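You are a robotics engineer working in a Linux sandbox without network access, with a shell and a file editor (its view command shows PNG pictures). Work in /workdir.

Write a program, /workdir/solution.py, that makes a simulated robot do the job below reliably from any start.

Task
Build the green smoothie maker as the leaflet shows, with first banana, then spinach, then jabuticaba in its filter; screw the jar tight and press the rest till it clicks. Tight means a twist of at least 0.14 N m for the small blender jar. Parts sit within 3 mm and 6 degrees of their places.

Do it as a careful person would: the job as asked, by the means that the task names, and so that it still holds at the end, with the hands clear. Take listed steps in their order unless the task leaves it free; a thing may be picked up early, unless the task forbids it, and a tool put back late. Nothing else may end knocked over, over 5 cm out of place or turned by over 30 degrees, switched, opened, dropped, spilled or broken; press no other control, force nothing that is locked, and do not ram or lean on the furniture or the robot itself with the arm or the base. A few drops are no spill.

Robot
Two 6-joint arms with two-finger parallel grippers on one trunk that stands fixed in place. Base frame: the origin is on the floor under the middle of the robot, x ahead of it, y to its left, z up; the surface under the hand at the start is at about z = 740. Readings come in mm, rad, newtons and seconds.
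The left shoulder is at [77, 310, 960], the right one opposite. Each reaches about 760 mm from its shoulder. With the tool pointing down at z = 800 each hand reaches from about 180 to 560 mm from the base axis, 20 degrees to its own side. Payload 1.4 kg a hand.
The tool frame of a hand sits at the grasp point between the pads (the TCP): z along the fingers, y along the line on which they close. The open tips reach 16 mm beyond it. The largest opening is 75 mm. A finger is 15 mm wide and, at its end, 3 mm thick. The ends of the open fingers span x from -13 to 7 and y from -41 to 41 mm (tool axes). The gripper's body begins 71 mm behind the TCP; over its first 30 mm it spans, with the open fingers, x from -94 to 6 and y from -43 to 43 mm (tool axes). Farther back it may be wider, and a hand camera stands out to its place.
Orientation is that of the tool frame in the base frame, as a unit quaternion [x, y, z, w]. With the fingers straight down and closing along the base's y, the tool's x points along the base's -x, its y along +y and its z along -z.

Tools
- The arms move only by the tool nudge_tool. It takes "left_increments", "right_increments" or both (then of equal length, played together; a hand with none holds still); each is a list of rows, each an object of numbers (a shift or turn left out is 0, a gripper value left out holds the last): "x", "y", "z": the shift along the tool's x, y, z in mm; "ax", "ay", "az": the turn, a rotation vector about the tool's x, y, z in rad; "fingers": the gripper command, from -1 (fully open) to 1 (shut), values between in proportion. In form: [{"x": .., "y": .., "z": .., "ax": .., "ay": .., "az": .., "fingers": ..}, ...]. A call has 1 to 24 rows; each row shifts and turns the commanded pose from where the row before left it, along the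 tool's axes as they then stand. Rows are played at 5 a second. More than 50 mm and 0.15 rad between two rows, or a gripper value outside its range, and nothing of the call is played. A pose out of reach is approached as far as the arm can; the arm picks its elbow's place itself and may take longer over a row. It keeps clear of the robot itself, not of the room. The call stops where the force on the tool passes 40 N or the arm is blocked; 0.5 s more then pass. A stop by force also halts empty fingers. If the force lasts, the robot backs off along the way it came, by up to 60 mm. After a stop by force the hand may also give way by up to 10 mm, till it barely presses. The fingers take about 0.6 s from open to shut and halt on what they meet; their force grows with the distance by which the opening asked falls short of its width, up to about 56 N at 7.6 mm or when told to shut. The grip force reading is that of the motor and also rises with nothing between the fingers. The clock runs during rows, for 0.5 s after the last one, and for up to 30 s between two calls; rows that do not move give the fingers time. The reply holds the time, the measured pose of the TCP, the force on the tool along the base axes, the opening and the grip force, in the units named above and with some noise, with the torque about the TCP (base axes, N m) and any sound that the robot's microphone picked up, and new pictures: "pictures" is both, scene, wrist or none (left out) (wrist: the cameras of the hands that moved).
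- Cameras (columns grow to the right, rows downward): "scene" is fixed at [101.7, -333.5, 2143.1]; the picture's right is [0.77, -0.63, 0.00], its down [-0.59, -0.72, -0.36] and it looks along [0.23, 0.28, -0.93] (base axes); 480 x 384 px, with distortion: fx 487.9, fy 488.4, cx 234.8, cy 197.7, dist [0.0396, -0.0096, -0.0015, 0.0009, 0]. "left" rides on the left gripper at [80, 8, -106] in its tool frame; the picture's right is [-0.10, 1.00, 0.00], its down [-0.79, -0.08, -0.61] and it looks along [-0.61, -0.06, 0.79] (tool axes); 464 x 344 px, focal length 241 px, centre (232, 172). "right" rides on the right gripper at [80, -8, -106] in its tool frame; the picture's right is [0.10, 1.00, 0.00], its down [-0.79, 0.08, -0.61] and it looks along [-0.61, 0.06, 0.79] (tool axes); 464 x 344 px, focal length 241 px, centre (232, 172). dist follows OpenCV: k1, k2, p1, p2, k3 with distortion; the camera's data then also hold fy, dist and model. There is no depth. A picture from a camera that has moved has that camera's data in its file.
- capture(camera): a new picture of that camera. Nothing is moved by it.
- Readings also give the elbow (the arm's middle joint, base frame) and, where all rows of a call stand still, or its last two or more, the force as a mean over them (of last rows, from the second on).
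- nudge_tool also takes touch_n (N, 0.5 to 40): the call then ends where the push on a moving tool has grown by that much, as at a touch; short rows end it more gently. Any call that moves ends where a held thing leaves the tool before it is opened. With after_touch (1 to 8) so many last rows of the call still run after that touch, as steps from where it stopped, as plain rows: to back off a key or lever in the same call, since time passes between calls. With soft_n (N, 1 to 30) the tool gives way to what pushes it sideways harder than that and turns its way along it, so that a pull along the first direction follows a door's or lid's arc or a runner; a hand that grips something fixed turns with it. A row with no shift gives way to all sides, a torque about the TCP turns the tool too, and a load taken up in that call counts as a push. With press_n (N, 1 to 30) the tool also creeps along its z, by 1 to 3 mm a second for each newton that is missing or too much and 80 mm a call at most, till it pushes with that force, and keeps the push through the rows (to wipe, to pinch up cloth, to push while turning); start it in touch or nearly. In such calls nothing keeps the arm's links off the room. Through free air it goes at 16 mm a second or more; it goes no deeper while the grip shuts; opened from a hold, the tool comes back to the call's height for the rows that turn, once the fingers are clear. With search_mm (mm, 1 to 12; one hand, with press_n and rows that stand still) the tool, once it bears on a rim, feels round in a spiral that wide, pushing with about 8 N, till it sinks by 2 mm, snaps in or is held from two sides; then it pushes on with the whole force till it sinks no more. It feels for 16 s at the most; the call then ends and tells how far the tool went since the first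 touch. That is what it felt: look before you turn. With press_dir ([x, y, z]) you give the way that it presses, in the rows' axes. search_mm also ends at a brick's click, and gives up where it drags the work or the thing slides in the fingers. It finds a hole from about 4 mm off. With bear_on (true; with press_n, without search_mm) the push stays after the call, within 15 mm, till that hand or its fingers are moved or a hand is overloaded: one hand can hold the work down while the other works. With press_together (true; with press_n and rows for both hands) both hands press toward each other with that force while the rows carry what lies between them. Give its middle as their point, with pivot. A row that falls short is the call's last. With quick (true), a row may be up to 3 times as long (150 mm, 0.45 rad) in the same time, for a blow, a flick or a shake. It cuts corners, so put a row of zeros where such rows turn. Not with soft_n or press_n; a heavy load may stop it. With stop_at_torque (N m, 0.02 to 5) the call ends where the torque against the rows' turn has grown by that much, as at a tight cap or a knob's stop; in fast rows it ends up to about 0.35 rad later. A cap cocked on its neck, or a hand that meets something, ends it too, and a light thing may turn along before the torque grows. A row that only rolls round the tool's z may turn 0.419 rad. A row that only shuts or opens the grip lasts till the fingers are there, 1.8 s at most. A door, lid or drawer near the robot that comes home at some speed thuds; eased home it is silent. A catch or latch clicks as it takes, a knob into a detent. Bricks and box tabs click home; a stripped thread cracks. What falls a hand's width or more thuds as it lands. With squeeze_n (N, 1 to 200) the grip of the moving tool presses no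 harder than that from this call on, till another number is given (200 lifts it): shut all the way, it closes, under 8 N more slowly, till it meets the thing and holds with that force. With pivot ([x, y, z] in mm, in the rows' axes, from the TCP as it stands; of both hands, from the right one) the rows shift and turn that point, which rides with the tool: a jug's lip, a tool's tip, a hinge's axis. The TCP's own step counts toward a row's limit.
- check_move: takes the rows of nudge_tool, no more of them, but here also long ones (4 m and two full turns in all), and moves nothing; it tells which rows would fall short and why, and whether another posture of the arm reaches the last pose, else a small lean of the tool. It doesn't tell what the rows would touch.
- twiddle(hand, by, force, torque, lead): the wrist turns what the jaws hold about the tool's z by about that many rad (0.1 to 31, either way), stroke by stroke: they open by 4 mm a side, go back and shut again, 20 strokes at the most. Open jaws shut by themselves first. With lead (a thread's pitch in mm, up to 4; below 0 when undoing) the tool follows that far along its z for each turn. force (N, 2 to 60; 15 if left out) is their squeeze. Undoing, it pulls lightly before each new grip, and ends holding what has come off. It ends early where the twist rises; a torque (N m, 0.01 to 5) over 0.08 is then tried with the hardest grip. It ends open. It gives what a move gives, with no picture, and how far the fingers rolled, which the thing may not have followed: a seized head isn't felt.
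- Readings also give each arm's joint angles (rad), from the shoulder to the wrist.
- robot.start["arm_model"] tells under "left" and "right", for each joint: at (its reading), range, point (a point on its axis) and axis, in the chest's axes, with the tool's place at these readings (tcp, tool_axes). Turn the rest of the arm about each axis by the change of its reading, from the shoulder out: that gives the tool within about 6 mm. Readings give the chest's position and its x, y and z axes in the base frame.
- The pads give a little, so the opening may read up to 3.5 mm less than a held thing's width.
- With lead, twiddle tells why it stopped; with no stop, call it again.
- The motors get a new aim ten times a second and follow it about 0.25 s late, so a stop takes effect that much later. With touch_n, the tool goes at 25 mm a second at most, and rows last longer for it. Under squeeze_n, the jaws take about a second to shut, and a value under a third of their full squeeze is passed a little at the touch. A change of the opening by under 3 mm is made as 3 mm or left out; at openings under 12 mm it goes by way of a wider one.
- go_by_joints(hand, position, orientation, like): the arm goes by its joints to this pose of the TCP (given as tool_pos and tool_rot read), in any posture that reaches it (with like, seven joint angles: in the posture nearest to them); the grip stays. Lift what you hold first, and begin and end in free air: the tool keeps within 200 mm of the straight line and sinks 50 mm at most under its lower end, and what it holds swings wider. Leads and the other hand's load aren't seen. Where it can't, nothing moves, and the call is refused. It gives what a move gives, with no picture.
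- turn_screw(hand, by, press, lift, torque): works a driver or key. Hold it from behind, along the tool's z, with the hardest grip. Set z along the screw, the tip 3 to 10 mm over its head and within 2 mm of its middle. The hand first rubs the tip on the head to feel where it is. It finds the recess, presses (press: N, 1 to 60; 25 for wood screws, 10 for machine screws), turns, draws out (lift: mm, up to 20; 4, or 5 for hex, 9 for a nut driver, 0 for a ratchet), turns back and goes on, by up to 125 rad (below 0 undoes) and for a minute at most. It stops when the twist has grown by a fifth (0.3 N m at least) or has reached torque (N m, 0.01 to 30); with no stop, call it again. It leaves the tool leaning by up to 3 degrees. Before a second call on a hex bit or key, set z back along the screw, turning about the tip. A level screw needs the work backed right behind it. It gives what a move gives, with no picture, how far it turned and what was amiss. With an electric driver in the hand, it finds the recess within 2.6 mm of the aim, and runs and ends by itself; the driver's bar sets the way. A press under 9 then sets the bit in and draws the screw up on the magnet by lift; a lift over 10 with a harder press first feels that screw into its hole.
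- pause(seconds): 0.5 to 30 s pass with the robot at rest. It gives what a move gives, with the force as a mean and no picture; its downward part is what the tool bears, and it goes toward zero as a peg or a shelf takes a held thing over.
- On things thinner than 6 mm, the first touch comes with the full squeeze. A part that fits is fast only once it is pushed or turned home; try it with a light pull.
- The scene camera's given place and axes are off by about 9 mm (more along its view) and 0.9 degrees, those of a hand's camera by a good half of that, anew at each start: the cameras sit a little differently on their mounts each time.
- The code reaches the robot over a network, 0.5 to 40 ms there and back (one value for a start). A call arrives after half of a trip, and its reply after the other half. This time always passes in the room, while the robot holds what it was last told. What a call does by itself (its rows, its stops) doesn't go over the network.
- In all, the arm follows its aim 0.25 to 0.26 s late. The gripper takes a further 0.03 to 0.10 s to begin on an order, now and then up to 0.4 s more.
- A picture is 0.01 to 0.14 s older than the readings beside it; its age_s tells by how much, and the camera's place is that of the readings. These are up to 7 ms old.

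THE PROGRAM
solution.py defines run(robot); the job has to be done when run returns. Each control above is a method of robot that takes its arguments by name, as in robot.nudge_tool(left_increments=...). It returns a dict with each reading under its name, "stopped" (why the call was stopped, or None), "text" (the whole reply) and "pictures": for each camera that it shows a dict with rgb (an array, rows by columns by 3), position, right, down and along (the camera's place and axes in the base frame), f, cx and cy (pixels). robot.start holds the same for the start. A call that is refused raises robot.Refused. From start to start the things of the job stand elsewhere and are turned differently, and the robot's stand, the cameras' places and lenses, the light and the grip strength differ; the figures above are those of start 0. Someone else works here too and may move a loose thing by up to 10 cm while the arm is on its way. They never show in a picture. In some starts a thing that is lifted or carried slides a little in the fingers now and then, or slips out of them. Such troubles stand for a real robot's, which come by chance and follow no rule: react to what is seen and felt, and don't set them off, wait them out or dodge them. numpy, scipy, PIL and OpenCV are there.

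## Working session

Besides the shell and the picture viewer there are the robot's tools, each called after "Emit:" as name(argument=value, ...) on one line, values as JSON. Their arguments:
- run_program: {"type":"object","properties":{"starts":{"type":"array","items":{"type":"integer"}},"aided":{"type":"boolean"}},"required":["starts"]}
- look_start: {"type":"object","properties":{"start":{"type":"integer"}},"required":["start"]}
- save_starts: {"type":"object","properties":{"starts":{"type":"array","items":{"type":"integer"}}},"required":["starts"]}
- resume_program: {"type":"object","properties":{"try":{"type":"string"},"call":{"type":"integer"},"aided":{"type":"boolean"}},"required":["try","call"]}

Start 0 reads:
t: 0.0
left_tool_pos: [266.2, 456.2, 1021.4]
left_tool_rot: [-0.001, 1.0, 0.01, -0.002]
left_ft_force: [-0.8, 0.1, 0.5]
left_wrist_torque: [0.01, 0.02, 0.02]
left_grip_width: 75.0
left_gripper_force: 0.1
left_joint angles: [-0.548, 0.089, 0.0, 1.567, 1.477, 1.59, -0.546]
left_elbow: [97.1, 322.9, 1222.8]
right_tool_pos: [290.2, -165.1, 997.1]
right_tool_rot: [0.001, 1.0, 0.004, 0.001]
right_ft_force: [0.3, -0.4, -0.2]
right_wrist_torque: [-0.01, 0.01, 0.01]
right_grip_width: 75.0
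right_gripper_force: 0.0
right_joint angles: [0.454, 0.124, 0.0, 1.625, 1.388, 1.564, 0.454]
right_elbow: [107.1, -276.9, 1222.2]
chest position: [0.1, -0.1, 960.1]
chest axes: [[1.0, -0.0004, 0.0], [0.0004, 1.0, 0.0], [0.0, 0.0, 1.0]]
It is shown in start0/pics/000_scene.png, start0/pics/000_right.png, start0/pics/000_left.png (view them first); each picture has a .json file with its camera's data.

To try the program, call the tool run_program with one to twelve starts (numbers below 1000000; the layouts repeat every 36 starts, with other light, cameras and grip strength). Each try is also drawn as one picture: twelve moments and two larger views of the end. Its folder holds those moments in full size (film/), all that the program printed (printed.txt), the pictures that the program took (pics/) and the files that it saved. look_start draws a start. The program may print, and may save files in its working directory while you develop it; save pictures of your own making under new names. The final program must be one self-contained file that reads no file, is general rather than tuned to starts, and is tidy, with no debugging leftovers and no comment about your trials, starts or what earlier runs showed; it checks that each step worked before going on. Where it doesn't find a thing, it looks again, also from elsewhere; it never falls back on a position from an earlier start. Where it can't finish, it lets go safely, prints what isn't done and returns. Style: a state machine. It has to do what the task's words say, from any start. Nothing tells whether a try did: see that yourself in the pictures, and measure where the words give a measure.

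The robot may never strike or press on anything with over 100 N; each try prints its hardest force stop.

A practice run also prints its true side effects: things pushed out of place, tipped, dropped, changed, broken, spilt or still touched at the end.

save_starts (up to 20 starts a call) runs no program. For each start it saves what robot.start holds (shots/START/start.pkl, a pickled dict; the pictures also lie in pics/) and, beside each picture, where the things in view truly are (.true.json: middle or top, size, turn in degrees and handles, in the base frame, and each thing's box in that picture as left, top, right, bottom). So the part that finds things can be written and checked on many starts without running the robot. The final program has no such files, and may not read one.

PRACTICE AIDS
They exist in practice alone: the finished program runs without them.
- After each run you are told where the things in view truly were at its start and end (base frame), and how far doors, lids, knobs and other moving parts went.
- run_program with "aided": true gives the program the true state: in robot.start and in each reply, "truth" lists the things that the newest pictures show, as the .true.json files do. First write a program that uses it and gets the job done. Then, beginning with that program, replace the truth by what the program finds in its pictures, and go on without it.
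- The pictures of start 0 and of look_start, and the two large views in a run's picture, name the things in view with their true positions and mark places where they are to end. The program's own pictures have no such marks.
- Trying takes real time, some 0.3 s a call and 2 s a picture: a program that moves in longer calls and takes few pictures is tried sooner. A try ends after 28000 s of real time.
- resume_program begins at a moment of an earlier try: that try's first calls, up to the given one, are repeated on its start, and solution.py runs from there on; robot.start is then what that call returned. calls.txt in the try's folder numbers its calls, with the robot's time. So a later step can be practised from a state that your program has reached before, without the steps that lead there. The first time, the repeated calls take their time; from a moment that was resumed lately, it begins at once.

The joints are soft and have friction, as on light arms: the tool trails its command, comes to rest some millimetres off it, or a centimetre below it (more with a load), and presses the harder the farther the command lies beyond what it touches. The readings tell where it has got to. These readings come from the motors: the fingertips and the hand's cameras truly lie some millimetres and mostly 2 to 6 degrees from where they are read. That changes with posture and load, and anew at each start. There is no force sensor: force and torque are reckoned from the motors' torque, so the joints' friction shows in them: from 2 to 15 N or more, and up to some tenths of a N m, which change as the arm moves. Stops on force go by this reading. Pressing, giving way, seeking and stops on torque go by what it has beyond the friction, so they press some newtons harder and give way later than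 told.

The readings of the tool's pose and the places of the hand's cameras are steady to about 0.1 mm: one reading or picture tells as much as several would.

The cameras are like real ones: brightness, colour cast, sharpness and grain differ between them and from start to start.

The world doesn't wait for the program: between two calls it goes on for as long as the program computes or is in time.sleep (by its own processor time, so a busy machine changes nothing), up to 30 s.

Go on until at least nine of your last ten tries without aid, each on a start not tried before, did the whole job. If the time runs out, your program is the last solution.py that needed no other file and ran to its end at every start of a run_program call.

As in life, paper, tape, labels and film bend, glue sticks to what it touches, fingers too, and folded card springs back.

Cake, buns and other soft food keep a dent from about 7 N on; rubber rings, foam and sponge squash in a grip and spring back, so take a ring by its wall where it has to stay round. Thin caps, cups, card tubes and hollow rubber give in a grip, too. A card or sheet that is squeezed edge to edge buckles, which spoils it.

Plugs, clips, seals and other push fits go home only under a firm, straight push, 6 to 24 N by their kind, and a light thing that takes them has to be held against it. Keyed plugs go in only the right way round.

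```bash
cd /workdir; ls -laR . | head -50; cat start0/pics/*.json; nproc; free -g; python3 -c "import cv2, numpy, scipy; print(cv2.__version__, numpy.__version__, scipy.__version__)"
```

```text
.:
total 16
drwxr-xr-x  4 agent agent 4096 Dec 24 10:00 .
drwxr-xr-x 22 root  root  4096 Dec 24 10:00 ..
drwxr-xr-x  2 agent agent 4096 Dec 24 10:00 pics
drwxr-xr-x  3 agent agent 4096 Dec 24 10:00 start0

./pics:
total 8
drwxr-xr-x 2 agent agent 4096 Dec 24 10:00 .
drwxr-xr-x 4 agent agent 4096 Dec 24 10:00 ..

./start0:
total 12
drwxr-xr-x 3 agent agent 4096 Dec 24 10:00 .
drwxr-xr-x 4 agent agent 4096 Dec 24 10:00 ..
drwxr-xr-x 2 agent agent 4096 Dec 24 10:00 pics

./start0/pics:
total 780
drwxr-xr-x 2 agent agent   4096 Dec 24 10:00 .
drwxr-xr-x 3 agent agent   4096 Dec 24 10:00 ..
-rw-r--r-- 1 agent agent    194 Jan  1  1970 000_left.json
-rw-r--r-- 1 agent agent 226860 Jan  1  1970 000_left.png
-rw-r--r-- 1 agent agent    196 Jan  1  1970 000_right.json
-rw-r--r-- 1 agent agent 225801 Jan  1  1970 000_right.png
-rw-r--r-- 1 agent agent    276 Jan  1  1970 000_scene.json
-rw-r--r-- 1 agent agent 316564 Jan  1  1970 000_scene.png
{"position": [186.6, 462.0, 1127.2], "right": [0.096, 0.9951, 0.02], "down": [0.7888, -0.0884, 0.6083], "along": [0.6072, -0.0426, -0.7934], "f": 241.0, "cx": 232.0, "cy": 172.0, "age_s": 0.033}{"position": [210.6, -173.1, 1102.9], "right": [-0.0967, 0.9952, 0.0082], "down": [0.786, 0.0713, 0.6142], "along": [0.6107, 0.0659, -0.7891], "f": 241.0, "cx": 232.0, "cy": 172.0, "age_s": 0.047}{"position": [101.7, -333.5, 2143.1], "right": [0.7734, -0.6339, 0.0], "down": [-0.5913, -0.7214, -0.3605], "along": [0.2285, 0.2788, -0.9328], "f": 487.9, "cx": 234.8, "cy": 197.7, "fy": 488.4, "dist": [0.0396, -0.0096, -0.0015, 0.0009, 0], "model": "radial", "age_s":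 0.044}2
               total        used        free      shared  buff/cache   available
Mem:               3           0           3           0           0           3
Swap:              0           0           0
4.12.0 2.3.5 1.16.1
```

View /workdir/start0/pics/000_scene.png

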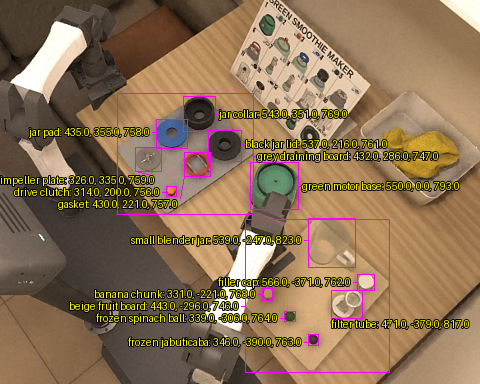

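View /workdir/start0/pics/000_right.png

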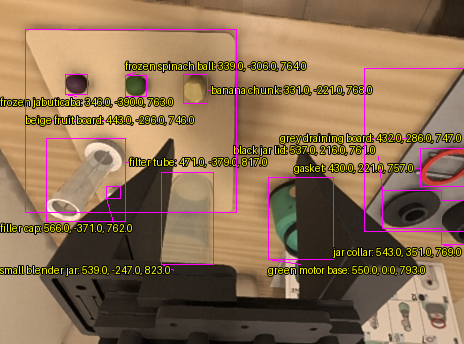

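View /workdir/start0/pics/000_left.png

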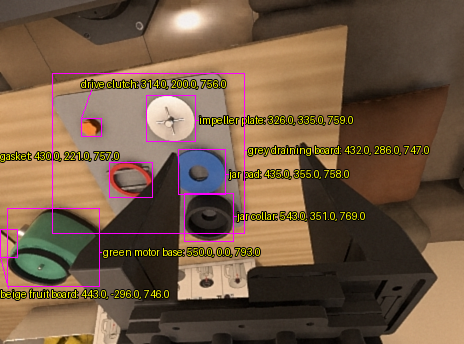

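Emit:
save_starts(starts=[0,1,2,3,4,5,6,7,8,9,10,11,12,13,14,15,16,17,18,19])

```text
shots/0: start.pkl, pics/000_scene.true.json, pics/000_right.true.json, pics/000_left.true.json
shots/1: start.pkl, pics/000_scene.true.json, pics/000_right.true.json, pics/000_left.true.json
shots/2: start.pkl, pics/000_scene.true.json, pics/000_right.true.json, pics/000_left.true.json
shots/3: start.pkl, pics/000_scene.true.json, pics/000_right.true.json, pics/000_left.true.json
shots/4: start.pkl, pics/000_scene.true.json, pics/000_right.true.json, pics/000_left.true.json
shots/5: start.pkl, pics/000_scene.true.json, pics/000_right.true.json, pics/000_left.true.json
shots/6: start.pkl, pics/000_scene.true.json, pics/000_right.true.json, pics/000_left.true.json
shots/7: start.pkl, pics/000_scene.true.json, pics/000_right.true.json, pics/000_left.true.json
shots/8: start.pkl, pics/000_scene.true.json, pics/000_right.true.json, pics/000_left.true.json
shots/9: start.pkl, pics/000_scene.true.json, pics/000_right.true.json, pics/000_left.true.json
shots/10: start.pkl, pics/000_scene.true.json, pics/000_right.true.json, pics/000_left.true.json
shots/11: start.pkl, pics/000_scene.true.json, pics/000_right.true.json, pics/000_left.true.json
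shots/12: start.pkl, pics/000_scene.true.json, pics/000_right.true.json, pics/000_left.true.json
shots/13: start.pkl, pics/000_scene.true.json, pics/000_right.true.json, pics/000_left.true.json
shots/14: start.pkl, pics/000_scene.true.json, pics/000_right.true.json, pics/000_left.true.json
shots/15: start.pkl, pics/000_scene.true.json, pics/000_right.true.json, pics/000_left.true.json
shots/16: start.pkl, pics/000_scene.true.json, pics/000_right.true.json, pics/000_left.true.json
shots/17: start.pkl, pics/000_scene.true.json, pics/000_right.true.json, pics/000_left.true.json
shots/18: start.pkl, pics/000_scene.true.json, pics/000_right.true.json, pics/000_left.true.json
shots/19: start.pkl, pics/000_scene.true.json, pics/000_right.true.json, pics/000_left.true.json
```

Emit:
save_starts(starts=[20,21,22,23,24,25,26,27,28,29,30,31,32,33,34,35])

```text
shots/20: start.pkl, pics/000_scene.true.json, pics/000_right.true.json, pics/000_left.true.json
shots/21: start.pkl, pics/000_scene.true.json, pics/000_right.true.json, pics/000_left.true.json
shots/22: start.pkl, pics/000_scene.true.json, pics/000_right.true.json, pics/000_left.true.json
shots/23: start.pkl, pics/000_scene.true.json, pics/000_right.true.json, pics/000_left.true.json
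shots/24: start.pkl, pics/000_scene.true.json, pics/000_right.true.json, pics/000_left.true.json
shots/25: start.pkl, pics/000_scene.true.json, pics/000_right.true.json, pics/000_left.true.json
shots/26: start.pkl, pics/000_scene.true.json, pics/000_right.true.json, pics/000_left.true.json
shots/27: start.pkl, pics/000_scene.true.json, pics/000_right.true.json, pics/000_left.true.json
shots/28: start.pkl, pics/000_scene.true.json, pics/000_right.true.json, pics/000_left.true.json
shots/29: start.pkl, pics/000_scene.true.json, pics/000_right.true.json, pics/000_left.true.json
shots/30: start.pkl, pics/000_scene.true.json, pics/000_right.true.json, pics/000_left.true.json
shots/31: start.pkl, pics/000_scene.true.json, pics/000_right.true.json, pics/000_left.true.json
shots/32: start.pkl, pics/000_scene.true.json, pics/000_right.true.json, pics/000_left.true.json
shots/33: start.pkl, pics/000_scene.true.json, pics/000_right.true.json, pics/000_left.true.json
shots/34: start.pkl, pics/000_scene.true.json, pics/000_right.true.json, pics/000_left.true.json
shots/35: start.pkl, pics/000_scene.true.json, pics/000_right.true.json, pics/000_left.true.json
```

```bash
cd /workdir; ls -R shots/0; cat shots/0/pics/000_scene.true.json; python3 -c "
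import pickle
d=pickle.load(open('shots/0/start.pkl','rb'))
for k,v in d.items():
    if k=='pictures':
        for c,p in v.items(): print(c,{a:(b if a!='rgb' else b.shape) for a,b in p.items()})
    else: print(k,':',v)
"
```

```text
shots/0:
pics
start.pkl

shots/0/pics:
000_left.json
000_left.png
000_left.true.json
000_right.json
000_right.png
000_right.true.json
000_scene.json
000_scene.png
000_scene.true.json
{"time_s": 0.0, "things": [{"name": "green motor base", "centre": [550.0, 0.0, 793.0], "size": [136.0, 144.0, 106.0], "yaw": -57.0, "tilt": 0, "foot_top_z": [740.0, 846.0], "box": [250, 162, 298, 209]}, {"name": "jar pad", "centre": [435.0, 355.0, 758.0], "size": [100.0, 100.0, 6.0], "yaw": -92.0, "tilt": 0, "foot_top_z": [755.0, 761.0], "box": [156, 119, 187, 148]}, {"name": "impeller plate", "centre": [326.0, 335.0, 759.0], "size": [80.0, 80.0, 22.0], "yaw": -92.0, "tilt": 0, "foot_top_z": [748.0, 770.0], "box": [135, 147, 161, 171]}, {"name": "gasket", "centre": [430.0, 221.0, 757.0], "size": [80.0, 80.0, 4.0], "yaw": -92.0, "tilt": 0, "foot_top_z": [755.0, 759.0], "box": [184, 152, 210, 176]}, {"name": "filter tube", "centre": [471.0, -379.0, 817.0], "size": [61.0, 61.0, 139.0], "yaw": -85.0, "tilt": 0, "foot_top_z": [748.0, 887.0], "box": [331, 290, 362, 318]}, {"name": "banana chunk", "centre": [331.0, -221.0, 768.0], "size": [28.0, 28.0, 40.0], "yaw": -85.0, "tilt": 0, "foot_top_z": [748.0, 788.0], "box": [262, 288, 272, 300]}, {"name": "frozen spinach ball", "centre": [339.0, -306.0, 764.0], "size": [29.0, 29.0, 29.0], "yaw": -85.0, "tilt": 0, "foot_top_z": [750.0, 779.0], "box": [284, 311, 295, 321]}, {"name": "frozen jabuticaba", "centre": [346.0, -390.0, 763.0], "size": [27.0, 27.0, 27.0], "yaw": -85.0, "tilt": 0, "foot_top_z": [750.0, 777.0], "box":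 [308, 334, 318, 345]}, {"name": "drive clutch", "centre": [314.0, 200.0, 756.0], "size": [26.0, 26.0, 17.0], "yaw": -92.0, "tilt": 0, "foot_top_z": [748.0, 765.0], "box": [166, 186, 176, 196]}, {"name": "jar collar", "centre": [543.0, 351.0, 769.0], "size": [100.0, 100.0, 42.0], "yaw": -92.0, "tilt": 0, "foot_top_z": [748.0, 790.0], "box": [183, 96, 215, 131]}, {"name": "small blender jar", "centre": [539.0, -247.0, 823.0], "size": [140.0, 102.0, 150.0], "yaw": -85.0, "tilt": 0, "foot_top_z": [748.0, 898.0], "box": [308, 218, 355, 267]}, {"name": "black jar lid", "centre": [537.0, 216.0, 761.0], "size": [106.0, 106.0, 27.0], "yaw": -92.0, "tilt": 0, "foot_top_z": [748.0, 775.0], "box": [208, 130, 241, 161]}, {"name": "filler cap", "centre": [566.0, -371.0, 762.0], "size": [42.0, 42.0, 28.0], "yaw": -85.0, "tilt": 0, "foot_top_z": [748.0, 776.0], "box": [357, 274, 374, 290]}, {"name": "beige fruit board", "centre": [443.0, -296.0, 746.0], "size": [280.0, 340.0, 12.0], "yaw": -85.0, "tilt": 0, "foot_top_z": [740.0, 752.0], "box": [245, 219, 389, 372]}, {"name": "grey draining board", "centre": [432.0, 286.0, 747.0], "size": [280.0, 340.0, 15.0], "yaw": -92.0, "tilt": 0, "foot_top_z": [740.0, 755.0], "box": [117, 93, 253, 214]}]}stopped : None
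text : t: 0.0
left_tool_pos: [266.2, 456.2, 1021.4]
left_tool_rot: [-0.001, 1.0, 0.01, -0.002]
left_ft_force: [-0.8, 0.1, 0.5]
left_wrist_torque: [0.01, 0.02, 0.02]
left_grip_width: 75.0
left_gripper_force: 0.1
left_joint angles: [-0.548, 0.089, 0.0, 1.567, 1.477, 1.59, -0.546]
left_elbow: [97.1, 322.9, 1222.8]
right_tool_pos: [290.2, -165.1, 997.1]
right_tool_rot: [0.001, 1.0, 0.004, 0.001]
right_ft_force: [0.3, -0.4, -0.2]
right_wrist_torque: [-0.01, 0.01, 0.01]
right_grip_width: 75.0
right_gripper_force: 0.0
right_joint angles: [0.454, 0.124, 0.0, 1.625, 1.388, 1.564, 0.454]
right_elbow: [107.1, -276.9, 1222.2]
chest position: [0.1, -0.1, 960.1]
chest axes: [[1.0, -0.0004, 0.0], [0.0004, 1.0, 0.0], [0.0, 0.0, 1.0]]
t : 0.0
left_tool_pos : [266.2, 456.2, 1021.4]
left_tool_rot : [-0.001, 1.0, 0.01, -0.002]
left_ft_force : [-0.8, 0.1, 0.5]
left_wrist_torque : [0.01, 0.02, 0.02]
left_grip_width : 75.0
left_gripper_force : 0.1
left_joint angles : [-0.548, 0.089, 0.0, 1.567, 1.477, 1.59, -0.546]
left_elbow : [97.1, 322.9, 1222.8]
right_tool_pos : [290.2, -165.1, 997.1]
right_tool_rot : [0.001, 1.0, 0.004, 0.001]
right_ft_force : [0.3, -0.4, -0.2]
right_wrist_torque : [-0.01, 0.01, 0.01]
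right_grip_width : 75.0
right_gripper_force : 0.0
right_joint angles : [0.454, 0.124, 0.0, 1.625, 1.388, 1.564, 0.454]
right_elbow : [107.1, -276.9, 1222.2]
chest position : [0.1, -0.1, 960.1]
chest axes : [[1.0, -0.0004, 0.0], [0.0004, 1.0, 0.0], [0.0, 0.0, 1.0]]
scene {'position': array([ 101.7, -333.5, 2143.1]), 'right': array([ 0.7734, -0.6339,  0.    ]), 'down': array([-0.5913, -0.7214, -0.3605]), 'along': array([ 0.2285,  0.2788, -0.9328]), 'f': 487.9, 'cx': 234.8, 'cy': 197.7, 'fy': 488.4, 'dist': array([ 0.0396, -0.0096, -0.0015,  0.0009,  0.    ]), 'model': 'radial', 'age_s': 0.044, 'rgb': (384, 480, 3)}
right {'position': array([ 210.6, -173.1, 1102.9]), 'right': array([-0.0967,  0.9952,  0.0082]), 'down': array([0.786 , 0.0713, 0.6142]), 'along': array([ 0.6107,  0.0659, -0.7891]), 'f': 241.0, 'cx': 232.0, 'cy': 172.0, 'age_s': 0.047, 'rgb': (344, 464, 3)}
left {'position': array([ 186.6,  462. , 1127.2]), 'right': array([0.096 , 0.9951, 0.02  ]), 'down': array([ 0.7888, -0.0884,  0.6083]), 'along': array([ 0.6072, -0.0426, -0.7934]), 'f': 241.0, 'cx': 232.0, 'cy': 172.0, 'age_s': 0.033, 'rgb': (344, 464, 3)}
arm_model : {'left': {'at': [-0.54838, 0.08954, 0.0, 1.56748, 1.4762, 1.58982, -0.54716], 'range': [[-2.58309, 3.01942], [-1.53589, 2.05949], [0.0, 0.0], [0.03491, 3.05433], [-1.53589, 1.53589], [0.03491, 3.10669], [-2.05949, 2.05949]], 'point': [[60.0, 300.0, -40.9], [77.1, 310.4, 0.0], [77.1, 310.4, 0.0], [97.2, 322.7, 262.9], [309.9, 452.7, 301.6], [344.1, 473.6, 228.0], [310.3, 453.7, 192.3]], 'axis': [[0.0, 0.0, -1.0], [-0.5213, 0.8533, 0.0], [0.0, 0.0, 0.0], [-0.5213, 0.8533, 0.0], [-0.5213, 0.8533, 0.0], [0.8533, 0.5213, 0.0083], [0.0028, -0.0205, 0.9998]], 'slides': [False, False, False, False, False, False, False], 'tcp': [266.0, 456.3, 61.5], 'tool_axes':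 [[-1.0, -0.0014, 0.0027], [-0.0014, 0.9998, 0.0205], [-0.0028, 0.0205, -0.9998]]}, 'right': {'at': [0.45326, 0.12357, 0.0, 1.62508, 1.38754, 1.56364, 0.45431], 'range': [[-2.58309, 3.01942], [-1.53589, 2.05949], [0.0, 0.0], [0.03491, 3.05433], [-1.53589, 1.53589], [0.03491, 3.10669], [-2.05949, 2.05949]], 'point': [[60.0, -300.0, -40.9], [78.0, -291.2, 0.0], [78.0, -291.2, 0.0], [107.2, -277.0, 262.0], [333.5, -166.7, 277.7], [369.4, -149.3, 203.9], [334.0, -166.3, 168.4]], 'axis': [[0.0, 0.0, 1.0], [-0.4379, 0.899, 0.0], [0.0, 0.0, 0.0], [-0.4379, 0.899, 0.0], [-0.4379, 0.899, 0.0], [-0.899, -0.4379, -0.0055], [0.0018, 0.0089, -1.0]], 'slides': [False, False, False, False, False, False, False], 'tcp': [290.2, -165.1, 37.3], 'tool_axes': [[-1.0, 0.001, -0.0018], [0.001, 1.0, 0.0089], [0.0018, 0.0089, -1.0]]}}
```

```bash
cd /workdir; mkdir -p v; cat > up.py <<'E'
import sys,cv2
# usage: up.py in out scale [x0 y0 x1 y1]
im=cv2.imread(sys.argv[1]); s=float(sys.argv[3])
if len(sys.argv)>4:
    x0,y0,x1,y1=map(int,sys.argv[4:8]); im=im[y0:y1,x0:x1]
cv2.imwrite(sys.argv[2],cv2.resize(im,None,fx=s,fy=s,interpolation=cv2.INTER_CUBIC))
E
python3 up.py shots/0/pics/000_scene.png v/a.png 3; python3 up.py shots/0/pics/000_left.png v/b.png 3;python3 up.py shots/0/pics/000_right.png v/c.png 3
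```

```text
(no output)
```

View /workdir/v/a.png

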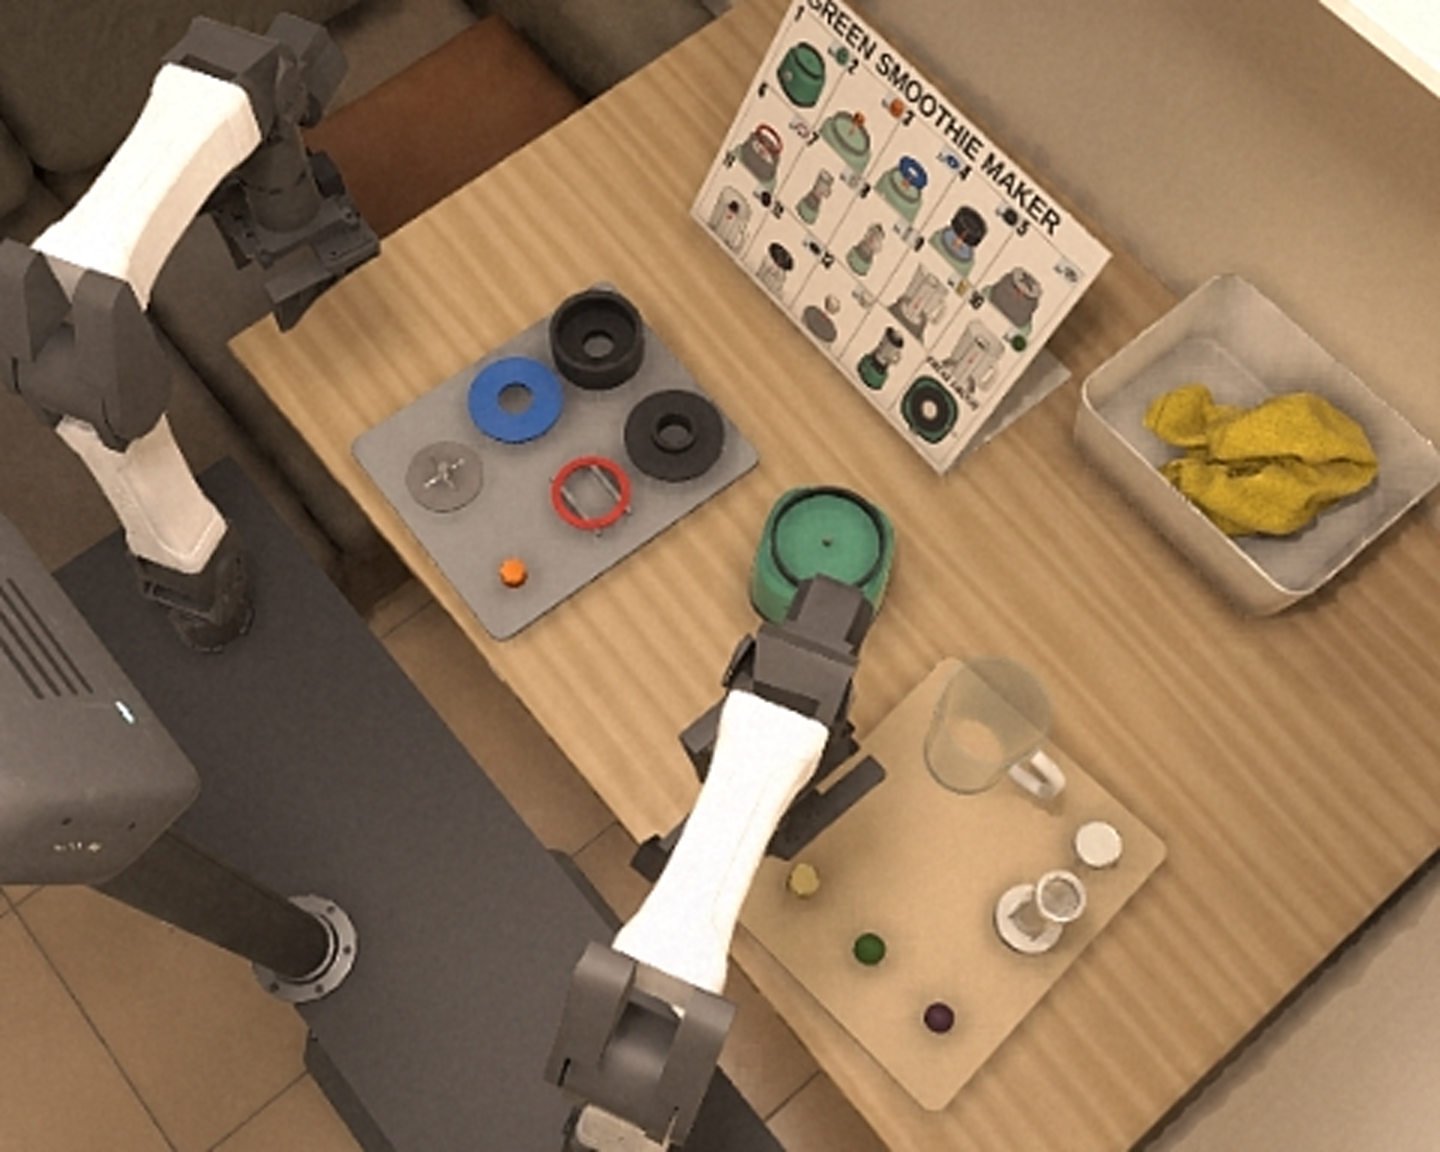

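View /workdir/v/b.png

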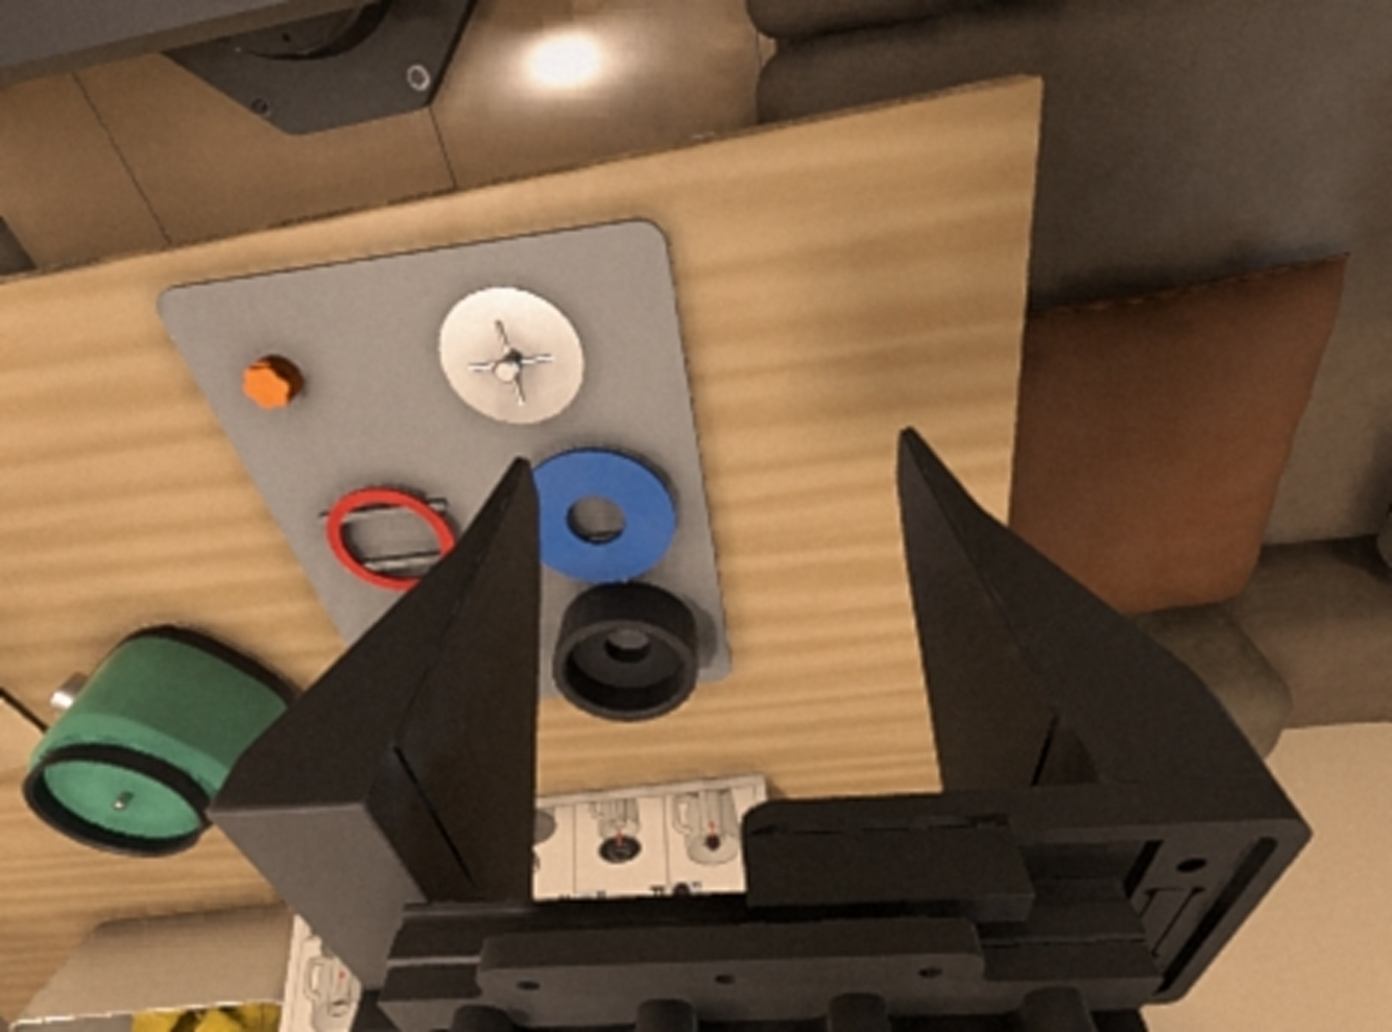

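View /workdir/v/c.png

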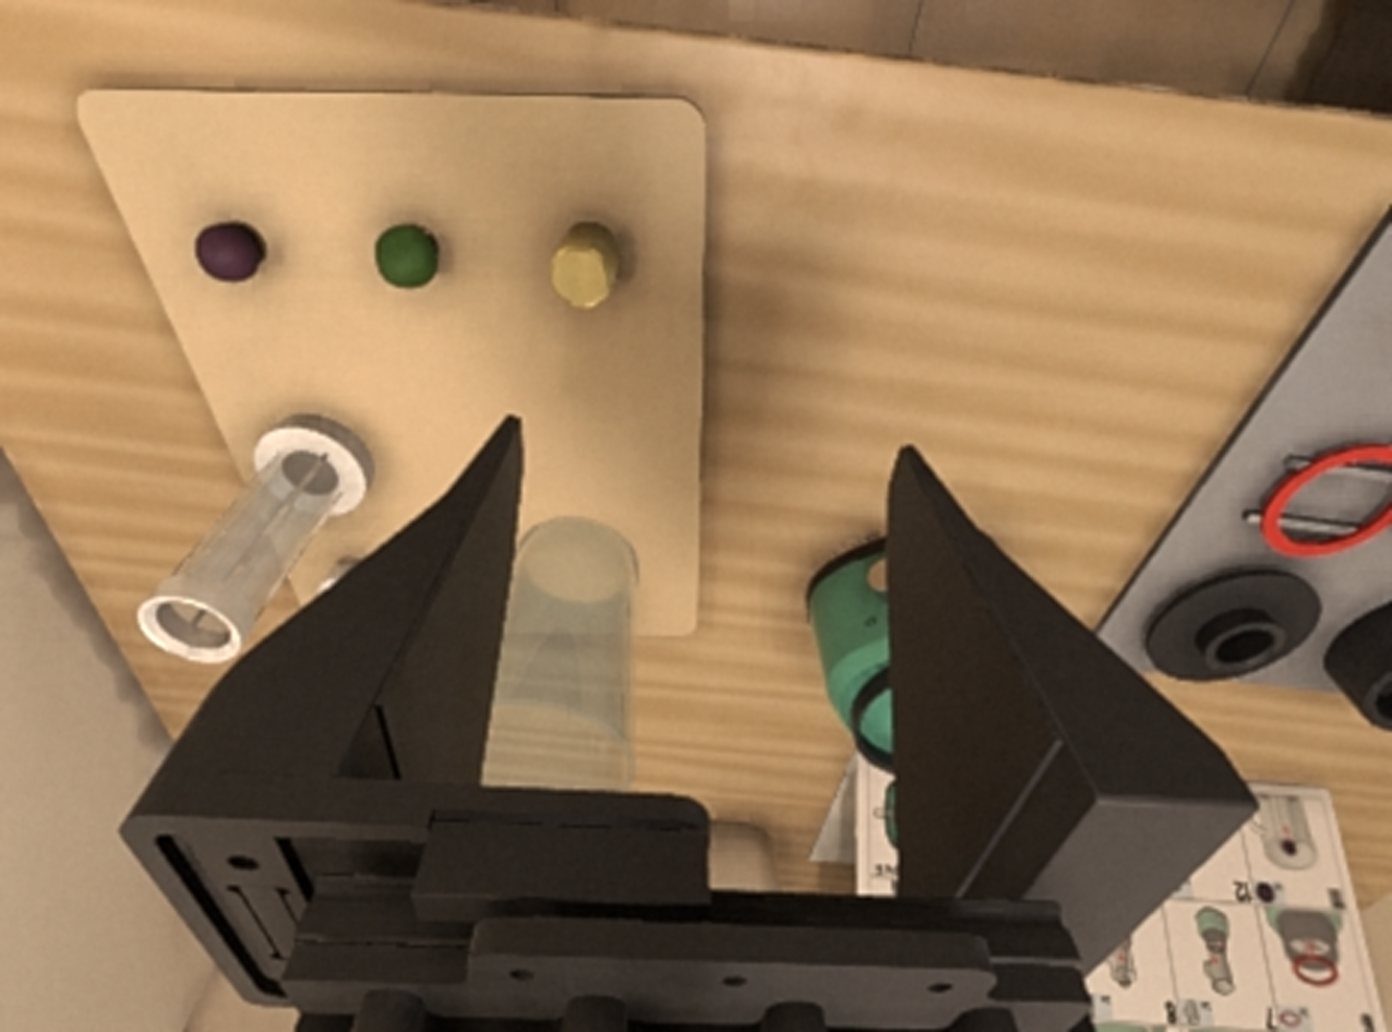

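```bash
cd /workdir; cat > mont.py <<'E'
import cv2,numpy as np,sys
def mont(files,cols,scale=1,labels=None):
    ims=[]
    for i,f in enumerate(files):
        im=cv2.imread(f) if isinstance(f,str) else f
        im=cv2.resize(im,None,fx=scale,fy=scale,interpolation=cv2.INTER_CUBIC if scale>1 else cv2.INTER_AREA)
        if labels: cv2.putText(im,str(labels[i]),(4,16),0,0.55,(0,255,255),2)
        ims.append(im)
    h=max(i.shape[0] for i in ims); w=max(i.shape[1] for i in ims)
    rows=(len(ims)+cols-1)//cols
    out=np.zeros((rows*h,cols*w,3),np.uint8)
    for k,im in enumerate(ims):
        out[k//cols*h:k//cols*h+im.shape[0],k%cols*w:k%cols*w+im.shape[1]]=im
    return out
if __name__=='__main__':
    out,cols,scale=sys.argv[1],int(sys.argv[2]),float(sys.argv[3])
    fs=sys.argv[4:]
    cv2.imwrite(out,mont(fs,cols,scale,[f.split('/')[-1][:-4] for f in fs]))
E
python3 -c "
from mont import *
for k in range(3):
    r=range(12*k,12*k+12)
    cv2.imwrite(f'v/m{k}.png',mont([f'shots/{i}/pics/000_scene.png' for i in r],4,1,list(r)))
"
python3 - <<'E'
import json
for i in range(36):
    t=json.load(open(f'/workdir/shots/{i}/pics/000_scene.true.json'))['things']
    if i<4:
        print(i)
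        for x in t: print('  ',x['name'],x['centre'],x['size'],x['yaw'],x['foot_top_z'], {k:v for k,v in x.items() if k not in('name','centre','size','yaw','foot_top_z','box','tilt')})
    else:
        print(i,len(t),[(x['name'],x['centre'],x['yaw']) for x in t if 'board' in x['name'] or 'base' in x['name']])
E
```

```text
0
   green motor base [550.0, 0.0, 793.0] [136.0, 144.0, 106.0] -57.0 [740.0, 846.0] {}
   jar pad [435.0, 355.0, 758.0] [100.0, 100.0, 6.0] -92.0 [755.0, 761.0] {}
   impeller plate [326.0, 335.0, 759.0] [80.0, 80.0, 22.0] -92.0 [748.0, 770.0] {}
   gasket [430.0, 221.0, 757.0] [80.0, 80.0, 4.0] -92.0 [755.0, 759.0] {}
   filter tube [471.0, -379.0, 817.0] [61.0, 61.0, 139.0] -85.0 [748.0, 887.0] {}
   banana chunk [331.0, -221.0, 768.0] [28.0, 28.0, 40.0] -85.0 [748.0, 788.0] {}
   frozen spinach ball [339.0, -306.0, 764.0] [29.0, 29.0, 29.0] -85.0 [750.0, 779.0] {}
   frozen jabuticaba [346.0, -390.0, 763.0] [27.0, 27.0, 27.0] -85.0 [750.0, 777.0] {}
   drive clutch [314.0, 200.0, 756.0] [26.0, 26.0, 17.0] -92.0 [748.0, 765.0] {}
   jar collar [543.0, 351.0, 769.0] [100.0, 100.0, 42.0] -92.0 [748.0, 790.0] {}
   small blender jar [539.0, -247.0, 823.0] [140.0, 102.0, 150.0] -85.0 [748.0, 898.0] {}
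   black jar lid [537.0, 216.0, 761.0] [106.0, 106.0, 27.0] -92.0 [748.0, 775.0] {}
   filler cap [566.0, -371.0, 762.0] [42.0, 42.0, 28.0] -85.0 [748.0, 776.0] {}
   beige fruit board [443.0, -296.0, 746.0] [280.0, 340.0, 12.0] -85.0 [740.0, 752.0] {}
   grey draining board [432.0, 286.0, 747.0] [280.0, 340.0, 15.0] -92.0 [740.0, 755.0] {}
1
   green motor base [545.0, 54.0, 793.0] [136.0, 144.0, 106.0] -78.0 [740.0, 846.0] {}
   jar pad [462.0, 385.0, 758.0] [100.0, 100.0, 6.0] -91.0 [755.0, 761.0] {}
   impeller plate [353.0, 362.0, 759.0] [80.0, 80.0, 22.0] -91.0 [748.0, 770.0] {}
   gasket [459.0, 250.0, 757.0] [80.0, 80.0, 4.0] -91.0 [755.0, 759.0] {}
   filter tube [456.0, -384.0, 817.0] [61.0, 61.0, 139.0] -93.0 [748.0, 887.0] {}
   banana chunk [341.0, -208.0, 768.0] [28.0, 28.0, 40.0] -93.0 [748.0, 788.0] {}
   frozen spinach ball [336.0, -293.0, 764.0] [29.0, 29.0, 29.0] -93.0 [750.0, 779.0] {}
   frozen jabuticaba [331.0, -378.0, 763.0] [27.0, 27.0, 27.0] -93.0 [750.0, 777.0] {}
   drive clutch [344.0, 227.0, 756.0] [26.0, 26.0, 17.0] -91.0 [748.0, 765.0] {}
   jar collar [570.0, 384.0, 769.0] [100.0, 100.0, 42.0] -91.0 [748.0, 790.0] {}
   small blender jar [543.0, -263.0, 823.0] [140.0, 102.0, 150.0] -93.0 [748.0, 898.0] {}
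   black jar lid [567.0, 249.0, 761.0] [106.0, 106.0, 27.0] -91.0 [748.0, 775.0] {}
   filler cap [551.0, -390.0, 762.0] [42.0, 42.0, 28.0] -93.0 [748.0, 776.0] {}
   beige fruit board [441.0, -298.0, 746.0] [280.0, 340.0, 12.0] -93.0 [740.0, 752.0] {}
   grey draining board [460.0, 315.0, 747.0] [280.0, 340.0, 15.0] -91.0 [740.0, 755.0] {}
2
   green motor base [543.0, 69.0, 793.0] [136.0, 144.0, 106.0] -82.0 [740.0, 846.0] {}
   jar pad [430.0, 386.0, 758.0] [100.0, 100.0, 6.0] -88.0 [755.0, 761.0] {}
   impeller plate [323.0, 358.0, 759.0] [80.0, 80.0, 22.0] -88.0 [748.0, 770.0] {}
   gasket [435.0, 251.0, 757.0] [80.0, 80.0, 4.0] -88.0 [755.0, 759.0] {}
   filter tube [481.0, -366.0, 817.0] [61.0, 61.0, 139.0] -87.0 [748.0, 887.0] {}
   banana chunk [346.0, -204.0, 768.0] [28.0, 28.0, 40.0] -87.0 [748.0, 788.0] {}
   frozen spinach ball [351.0, -288.0, 764.0] [29.0, 29.0, 29.0] -87.0 [750.0, 779.0] {}
   frozen jabuticaba [356.0, -373.0, 763.0] [27.0, 27.0, 27.0] -87.0 [750.0, 777.0] {}
   drive clutch [320.0, 222.0, 756.0] [26.0, 26.0, 17.0] -88.0 [748.0, 765.0] {}
   jar collar [538.0, 389.0, 769.0] [100.0, 100.0, 42.0] -88.0 [748.0, 790.0] {}
   small blender jar [553.0, -236.0, 823.0] [140.0, 102.0, 150.0] -87.0 [748.0, 898.0] {}
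   black jar lid [543.0, 254.0, 761.0] [106.0, 106.0, 27.0] -88.0 [748.0, 775.0] {}
   filler cap [576.0, -361.0, 762.0] [42.0, 42.0, 28.0] -87.0 [748.0, 776.0] {}
   grey draining board [433.0, 316.0, 747.0] [280.0, 340.0, 15.0] -88.0 [740.0, 755.0] {}
   beige fruit board [456.0, -282.0, 746.0] [280.0, 340.0, 12.0] -87.0 [740.0, 752.0] {}
3
   green motor base [531.0, 16.0, 793.0] [136.0, 144.0, 106.0] -80.0 [740.0, 846.0] {}
   jar pad [443.0, 336.0, 758.0] [100.0, 100.0, 6.0] -88.0 [755.0, 761.0] {}
   impeller plate [336.0, 308.0, 759.0] [80.0, 80.0, 22.0] -88.0 [748.0, 770.0] {}
   gasket [447.0, 201.0, 757.0] [80.0, 80.0, 4.0] -88.0 [755.0, 759.0] {}
   filter tube [452.0, -372.0, 817.0] [61.0, 61.0, 139.0] -95.0 [748.0, 887.0] {}
   banana chunk [343.0, -192.0, 768.0] [28.0, 28.0, 40.0] -95.0 [748.0, 788.0] {}
   frozen spinach ball [335.0, -277.0, 764.0] [29.0, 29.0, 29.0] -95.0 [750.0, 779.0] {}
   frozen jabuticaba [328.0, -361.0, 763.0] [27.0, 27.0, 27.0] -95.0 [750.0, 777.0] {}
   drive clutch [333.0, 173.0, 756.0] [26.0, 26.0, 17.0] -88.0 [748.0, 765.0] {}
   jar collar [551.0, 339.0, 769.0] [100.0, 100.0, 42.0] -88.0 [748.0, 790.0] {}
   small blender jar [543.0, -254.0, 823.0] [140.0, 102.0, 150.0] -95.0 [748.0, 898.0] {}
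   black jar lid [555.0, 204.0, 761.0] [106.0, 106.0, 27.0] -88.0 [748.0, 775.0] {}
   filler cap [547.0, -381.0, 762.0] [42.0, 42.0, 28.0] -95.0 [748.0, 776.0] {}
   grey draining board [445.0, 266.0, 747.0] [280.0, 340.0, 15.0] -88.0 [740.0, 755.0] {}
   beige fruit board [440.0, -286.0, 746.0] [280.0, 340.0, 12.0] -95.0 [740.0, 752.0] {}
4 15 [('green motor base', [546.0, 10.0, 793.0], -61.0), ('grey draining board', [433.0, 265.0, 747.0], -88.0), ('beige fruit board', [446.0, -316.0, 746.0], -86.0)]
5 15 [('green motor base', [517.0, -9.0, 793.0], -123.0), ('grey draining board', [443.0, 280.0, 747.0], -83.0), ('beige fruit board', [446.0, -288.0, 746.0], -98.0)]
6 15 [('green motor base', [548.0, -24.0, 793.0], -82.0), ('beige fruit board', [447.0, -285.0, 746.0], -84.0), ('grey draining board', [461.0, 315.0, 747.0], -93.0)]
7 15 [('green motor base', [572.0, 63.0, 793.0], -95.0), ('grey draining board', [437.0, 314.0, 747.0], -89.0), ('beige fruit board', [464.0, -302.0, 746.0], -89.0)]
8 15 [('green motor base', [532.0, 25.0, 793.0], -71.0), ('beige fruit board', [463.0, -300.0, 746.0], -89.0), ('grey draining board', [435.0, 288.0, 747.0], -87.0)]
9 15 [('green motor base', [571.0, -9.0, 793.0], -71.0), ('beige fruit board', [451.0, -302.0, 746.0], -95.0), ('grey draining board', [441.0, 309.0, 747.0], -92.0)]
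10 15 [('green motor base', [560.0, -2.0, 793.0], -117.0), ('grey draining board', [464.0, 280.0, 747.0], -86.0), ('beige fruit board', [443.0, -307.0, 746.0], -93.0)]
11 15 [('green motor base', [534.0, -21.0, 793.0], -112.0), ('grey draining board', [469.0, 259.0, 747.0], -89.0), ('beige fruit board', [449.0, -295.0, 746.0], -99.0)]
12 15 [('green motor base', [537.0, 27.0, 793.0], -85.0), ('grey draining board', [457.0, 342.0, 747.0], -95.0), ('beige fruit board', [452.0, -324.0, 746.0], -90.0)]
13 15 [('green motor base', [536.0, -23.0, 793.0], -84.0), ('grey draining board', [463.0, 313.0, 747.0], -85.0), ('beige fruit board', [448.0, -308.0, 746.0], -94.0)]
14 15 [('green motor base', [568.0, 11.0, 793.0], -83.0), ('grey draining board', [440.0, 290.0, 747.0], -93.0), ('beige fruit board', [459.0, -284.0, 746.0], -91.0)]
15 15 [('green motor base', [529.0, 40.0, 793.0], -78.0), ('beige fruit board', [443.0, -313.0, 746.0], -87.0), ('grey draining board', [467.0, 325.0, 747.0], -90.0)]
16 15 [('green motor base', [536.0, -18.0, 793.0], -120.0), ('beige fruit board', [440.0, -308.0, 746.0], -91.0), ('grey draining board', [450.0, 271.0, 747.0], -89.0)]
17 15 [('green motor base', [541.0, 51.0, 793.0], -90.0), ('grey draining board', [429.0, 292.0, 747.0], -90.0), ('beige fruit board', [453.0, -297.0, 746.0], -92.0)]
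18 15 [('green motor base', [548.0, 59.0, 793.0], -97.0), ('beige fruit board', [451.0, -283.0, 746.0], -89.0), ('grey draining board', [469.0, 326.0, 747.0], -89.0)]
19 15 [('green motor base', [520.0, 41.0, 793.0], -104.0), ('grey draining board', [446.0, 317.0, 747.0], -86.0), ('beige fruit board', [450.0, -290.0, 746.0], -90.0)]
20 15 [('green motor base', [576.0, 33.0, 793.0], -90.0), ('grey draining board', [443.0, 284.0, 747.0], -85.0), ('beige fruit board', [459.0, -314.0, 746.0], -87.0)]
21 15 [('green motor base', [524.0, 19.0, 793.0], -128.0), ('grey draining board', [464.0, 291.0, 747.0], -86.0), ('beige fruit board', [440.0, -285.0, 746.0], -95.0)]
22 15 [('green motor base', [565.0, 63.0, 793.0], -93.0), ('beige fruit board', [448.0, -307.0, 746.0], -82.0), ('grey draining board', [459.0, 303.0, 747.0], -92.0)]
23 15 [('green motor base', [541.0, 42.0, 793.0], -53.0), ('grey draining board', [440.0, 322.0, 747.0], -85.0), ('beige fruit board', [459.0, -284.0, 746.0], -87.0)]
24 15 [('green motor base', [514.0, -8.0, 793.0], -127.0), ('beige fruit board', [452.0, -286.0, 746.0], -87.0), ('grey draining board', [443.0, 285.0, 747.0], -89.0)]
25 15 [('green motor base', [525.0, 26.0, 793.0], -107.0), ('beige fruit board', [445.0, -289.0, 746.0], -87.0), ('grey draining board', [453.0, 302.0, 747.0], -100.0)]
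26 15 [('green motor base', [535.0, -1.0, 793.0], -127.0), ('beige fruit board', [444.0, -301.0, 746.0], -92.0), ('grey draining board', [437.0, 276.0, 747.0], -91.0)]
27 15 [('green motor base', [569.0, 26.0, 793.0], -76.0), ('beige fruit board', [449.0, -281.0, 746.0], -95.0), ('grey draining board', [446.0, 272.0, 747.0], -88.0)]
28 15 [('green motor base', [559.0, 25.0, 793.0], -123.0), ('grey draining board', [461.0, 315.0, 747.0], -83.0), ('beige fruit board', [451.0, -284.0, 746.0], -94.0)]
29 15 [('green motor base', [555.0, -4.0, 793.0], -100.0), ('grey draining board', [447.0, 320.0, 747.0], -86.0), ('beige fruit board', [444.0, -314.0, 746.0], -85.0)]
30 15 [('green motor base', [582.0, 43.0, 793.0], -102.0), ('beige fruit board', [453.0, -306.0, 746.0], -84.0), ('grey draining board', [464.0, 299.0, 747.0], -84.0)]
31 15 [('green motor base', [580.0, 12.0, 793.0], -90.0), ('grey draining board', [464.0, 285.0, 747.0], -94.0), ('beige fruit board', [440.0, -289.0, 746.0], -96.0)]
32 15 [('green motor base', [558.0, 31.0, 793.0], -82.0), ('beige fruit board', [449.0, -304.0, 746.0], -98.0), ('grey draining board', [463.0, 293.0, 747.0], -93.0)]
33 15 [('green motor base', [528.0, -24.0, 793.0], -70.0), ('beige fruit board', [450.0, -316.0, 746.0], -98.0), ('grey draining board', [431.0, 314.0, 747.0], -90.0)]
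34 15 [('green motor base', [533.0, 48.0, 793.0], -56.0), ('grey draining board', [443.0, 325.0, 747.0], -92.0), ('beige fruit board', [449.0, -296.0, 746.0], -96.0)]
35 15 [('green motor base', [549.0, 29.0, 793.0], -92.0), ('beige fruit board', [445.0, -297.0, 746.0], -91.0), ('grey draining board', [441.0, 295.0, 747.0], -86.0)]
```

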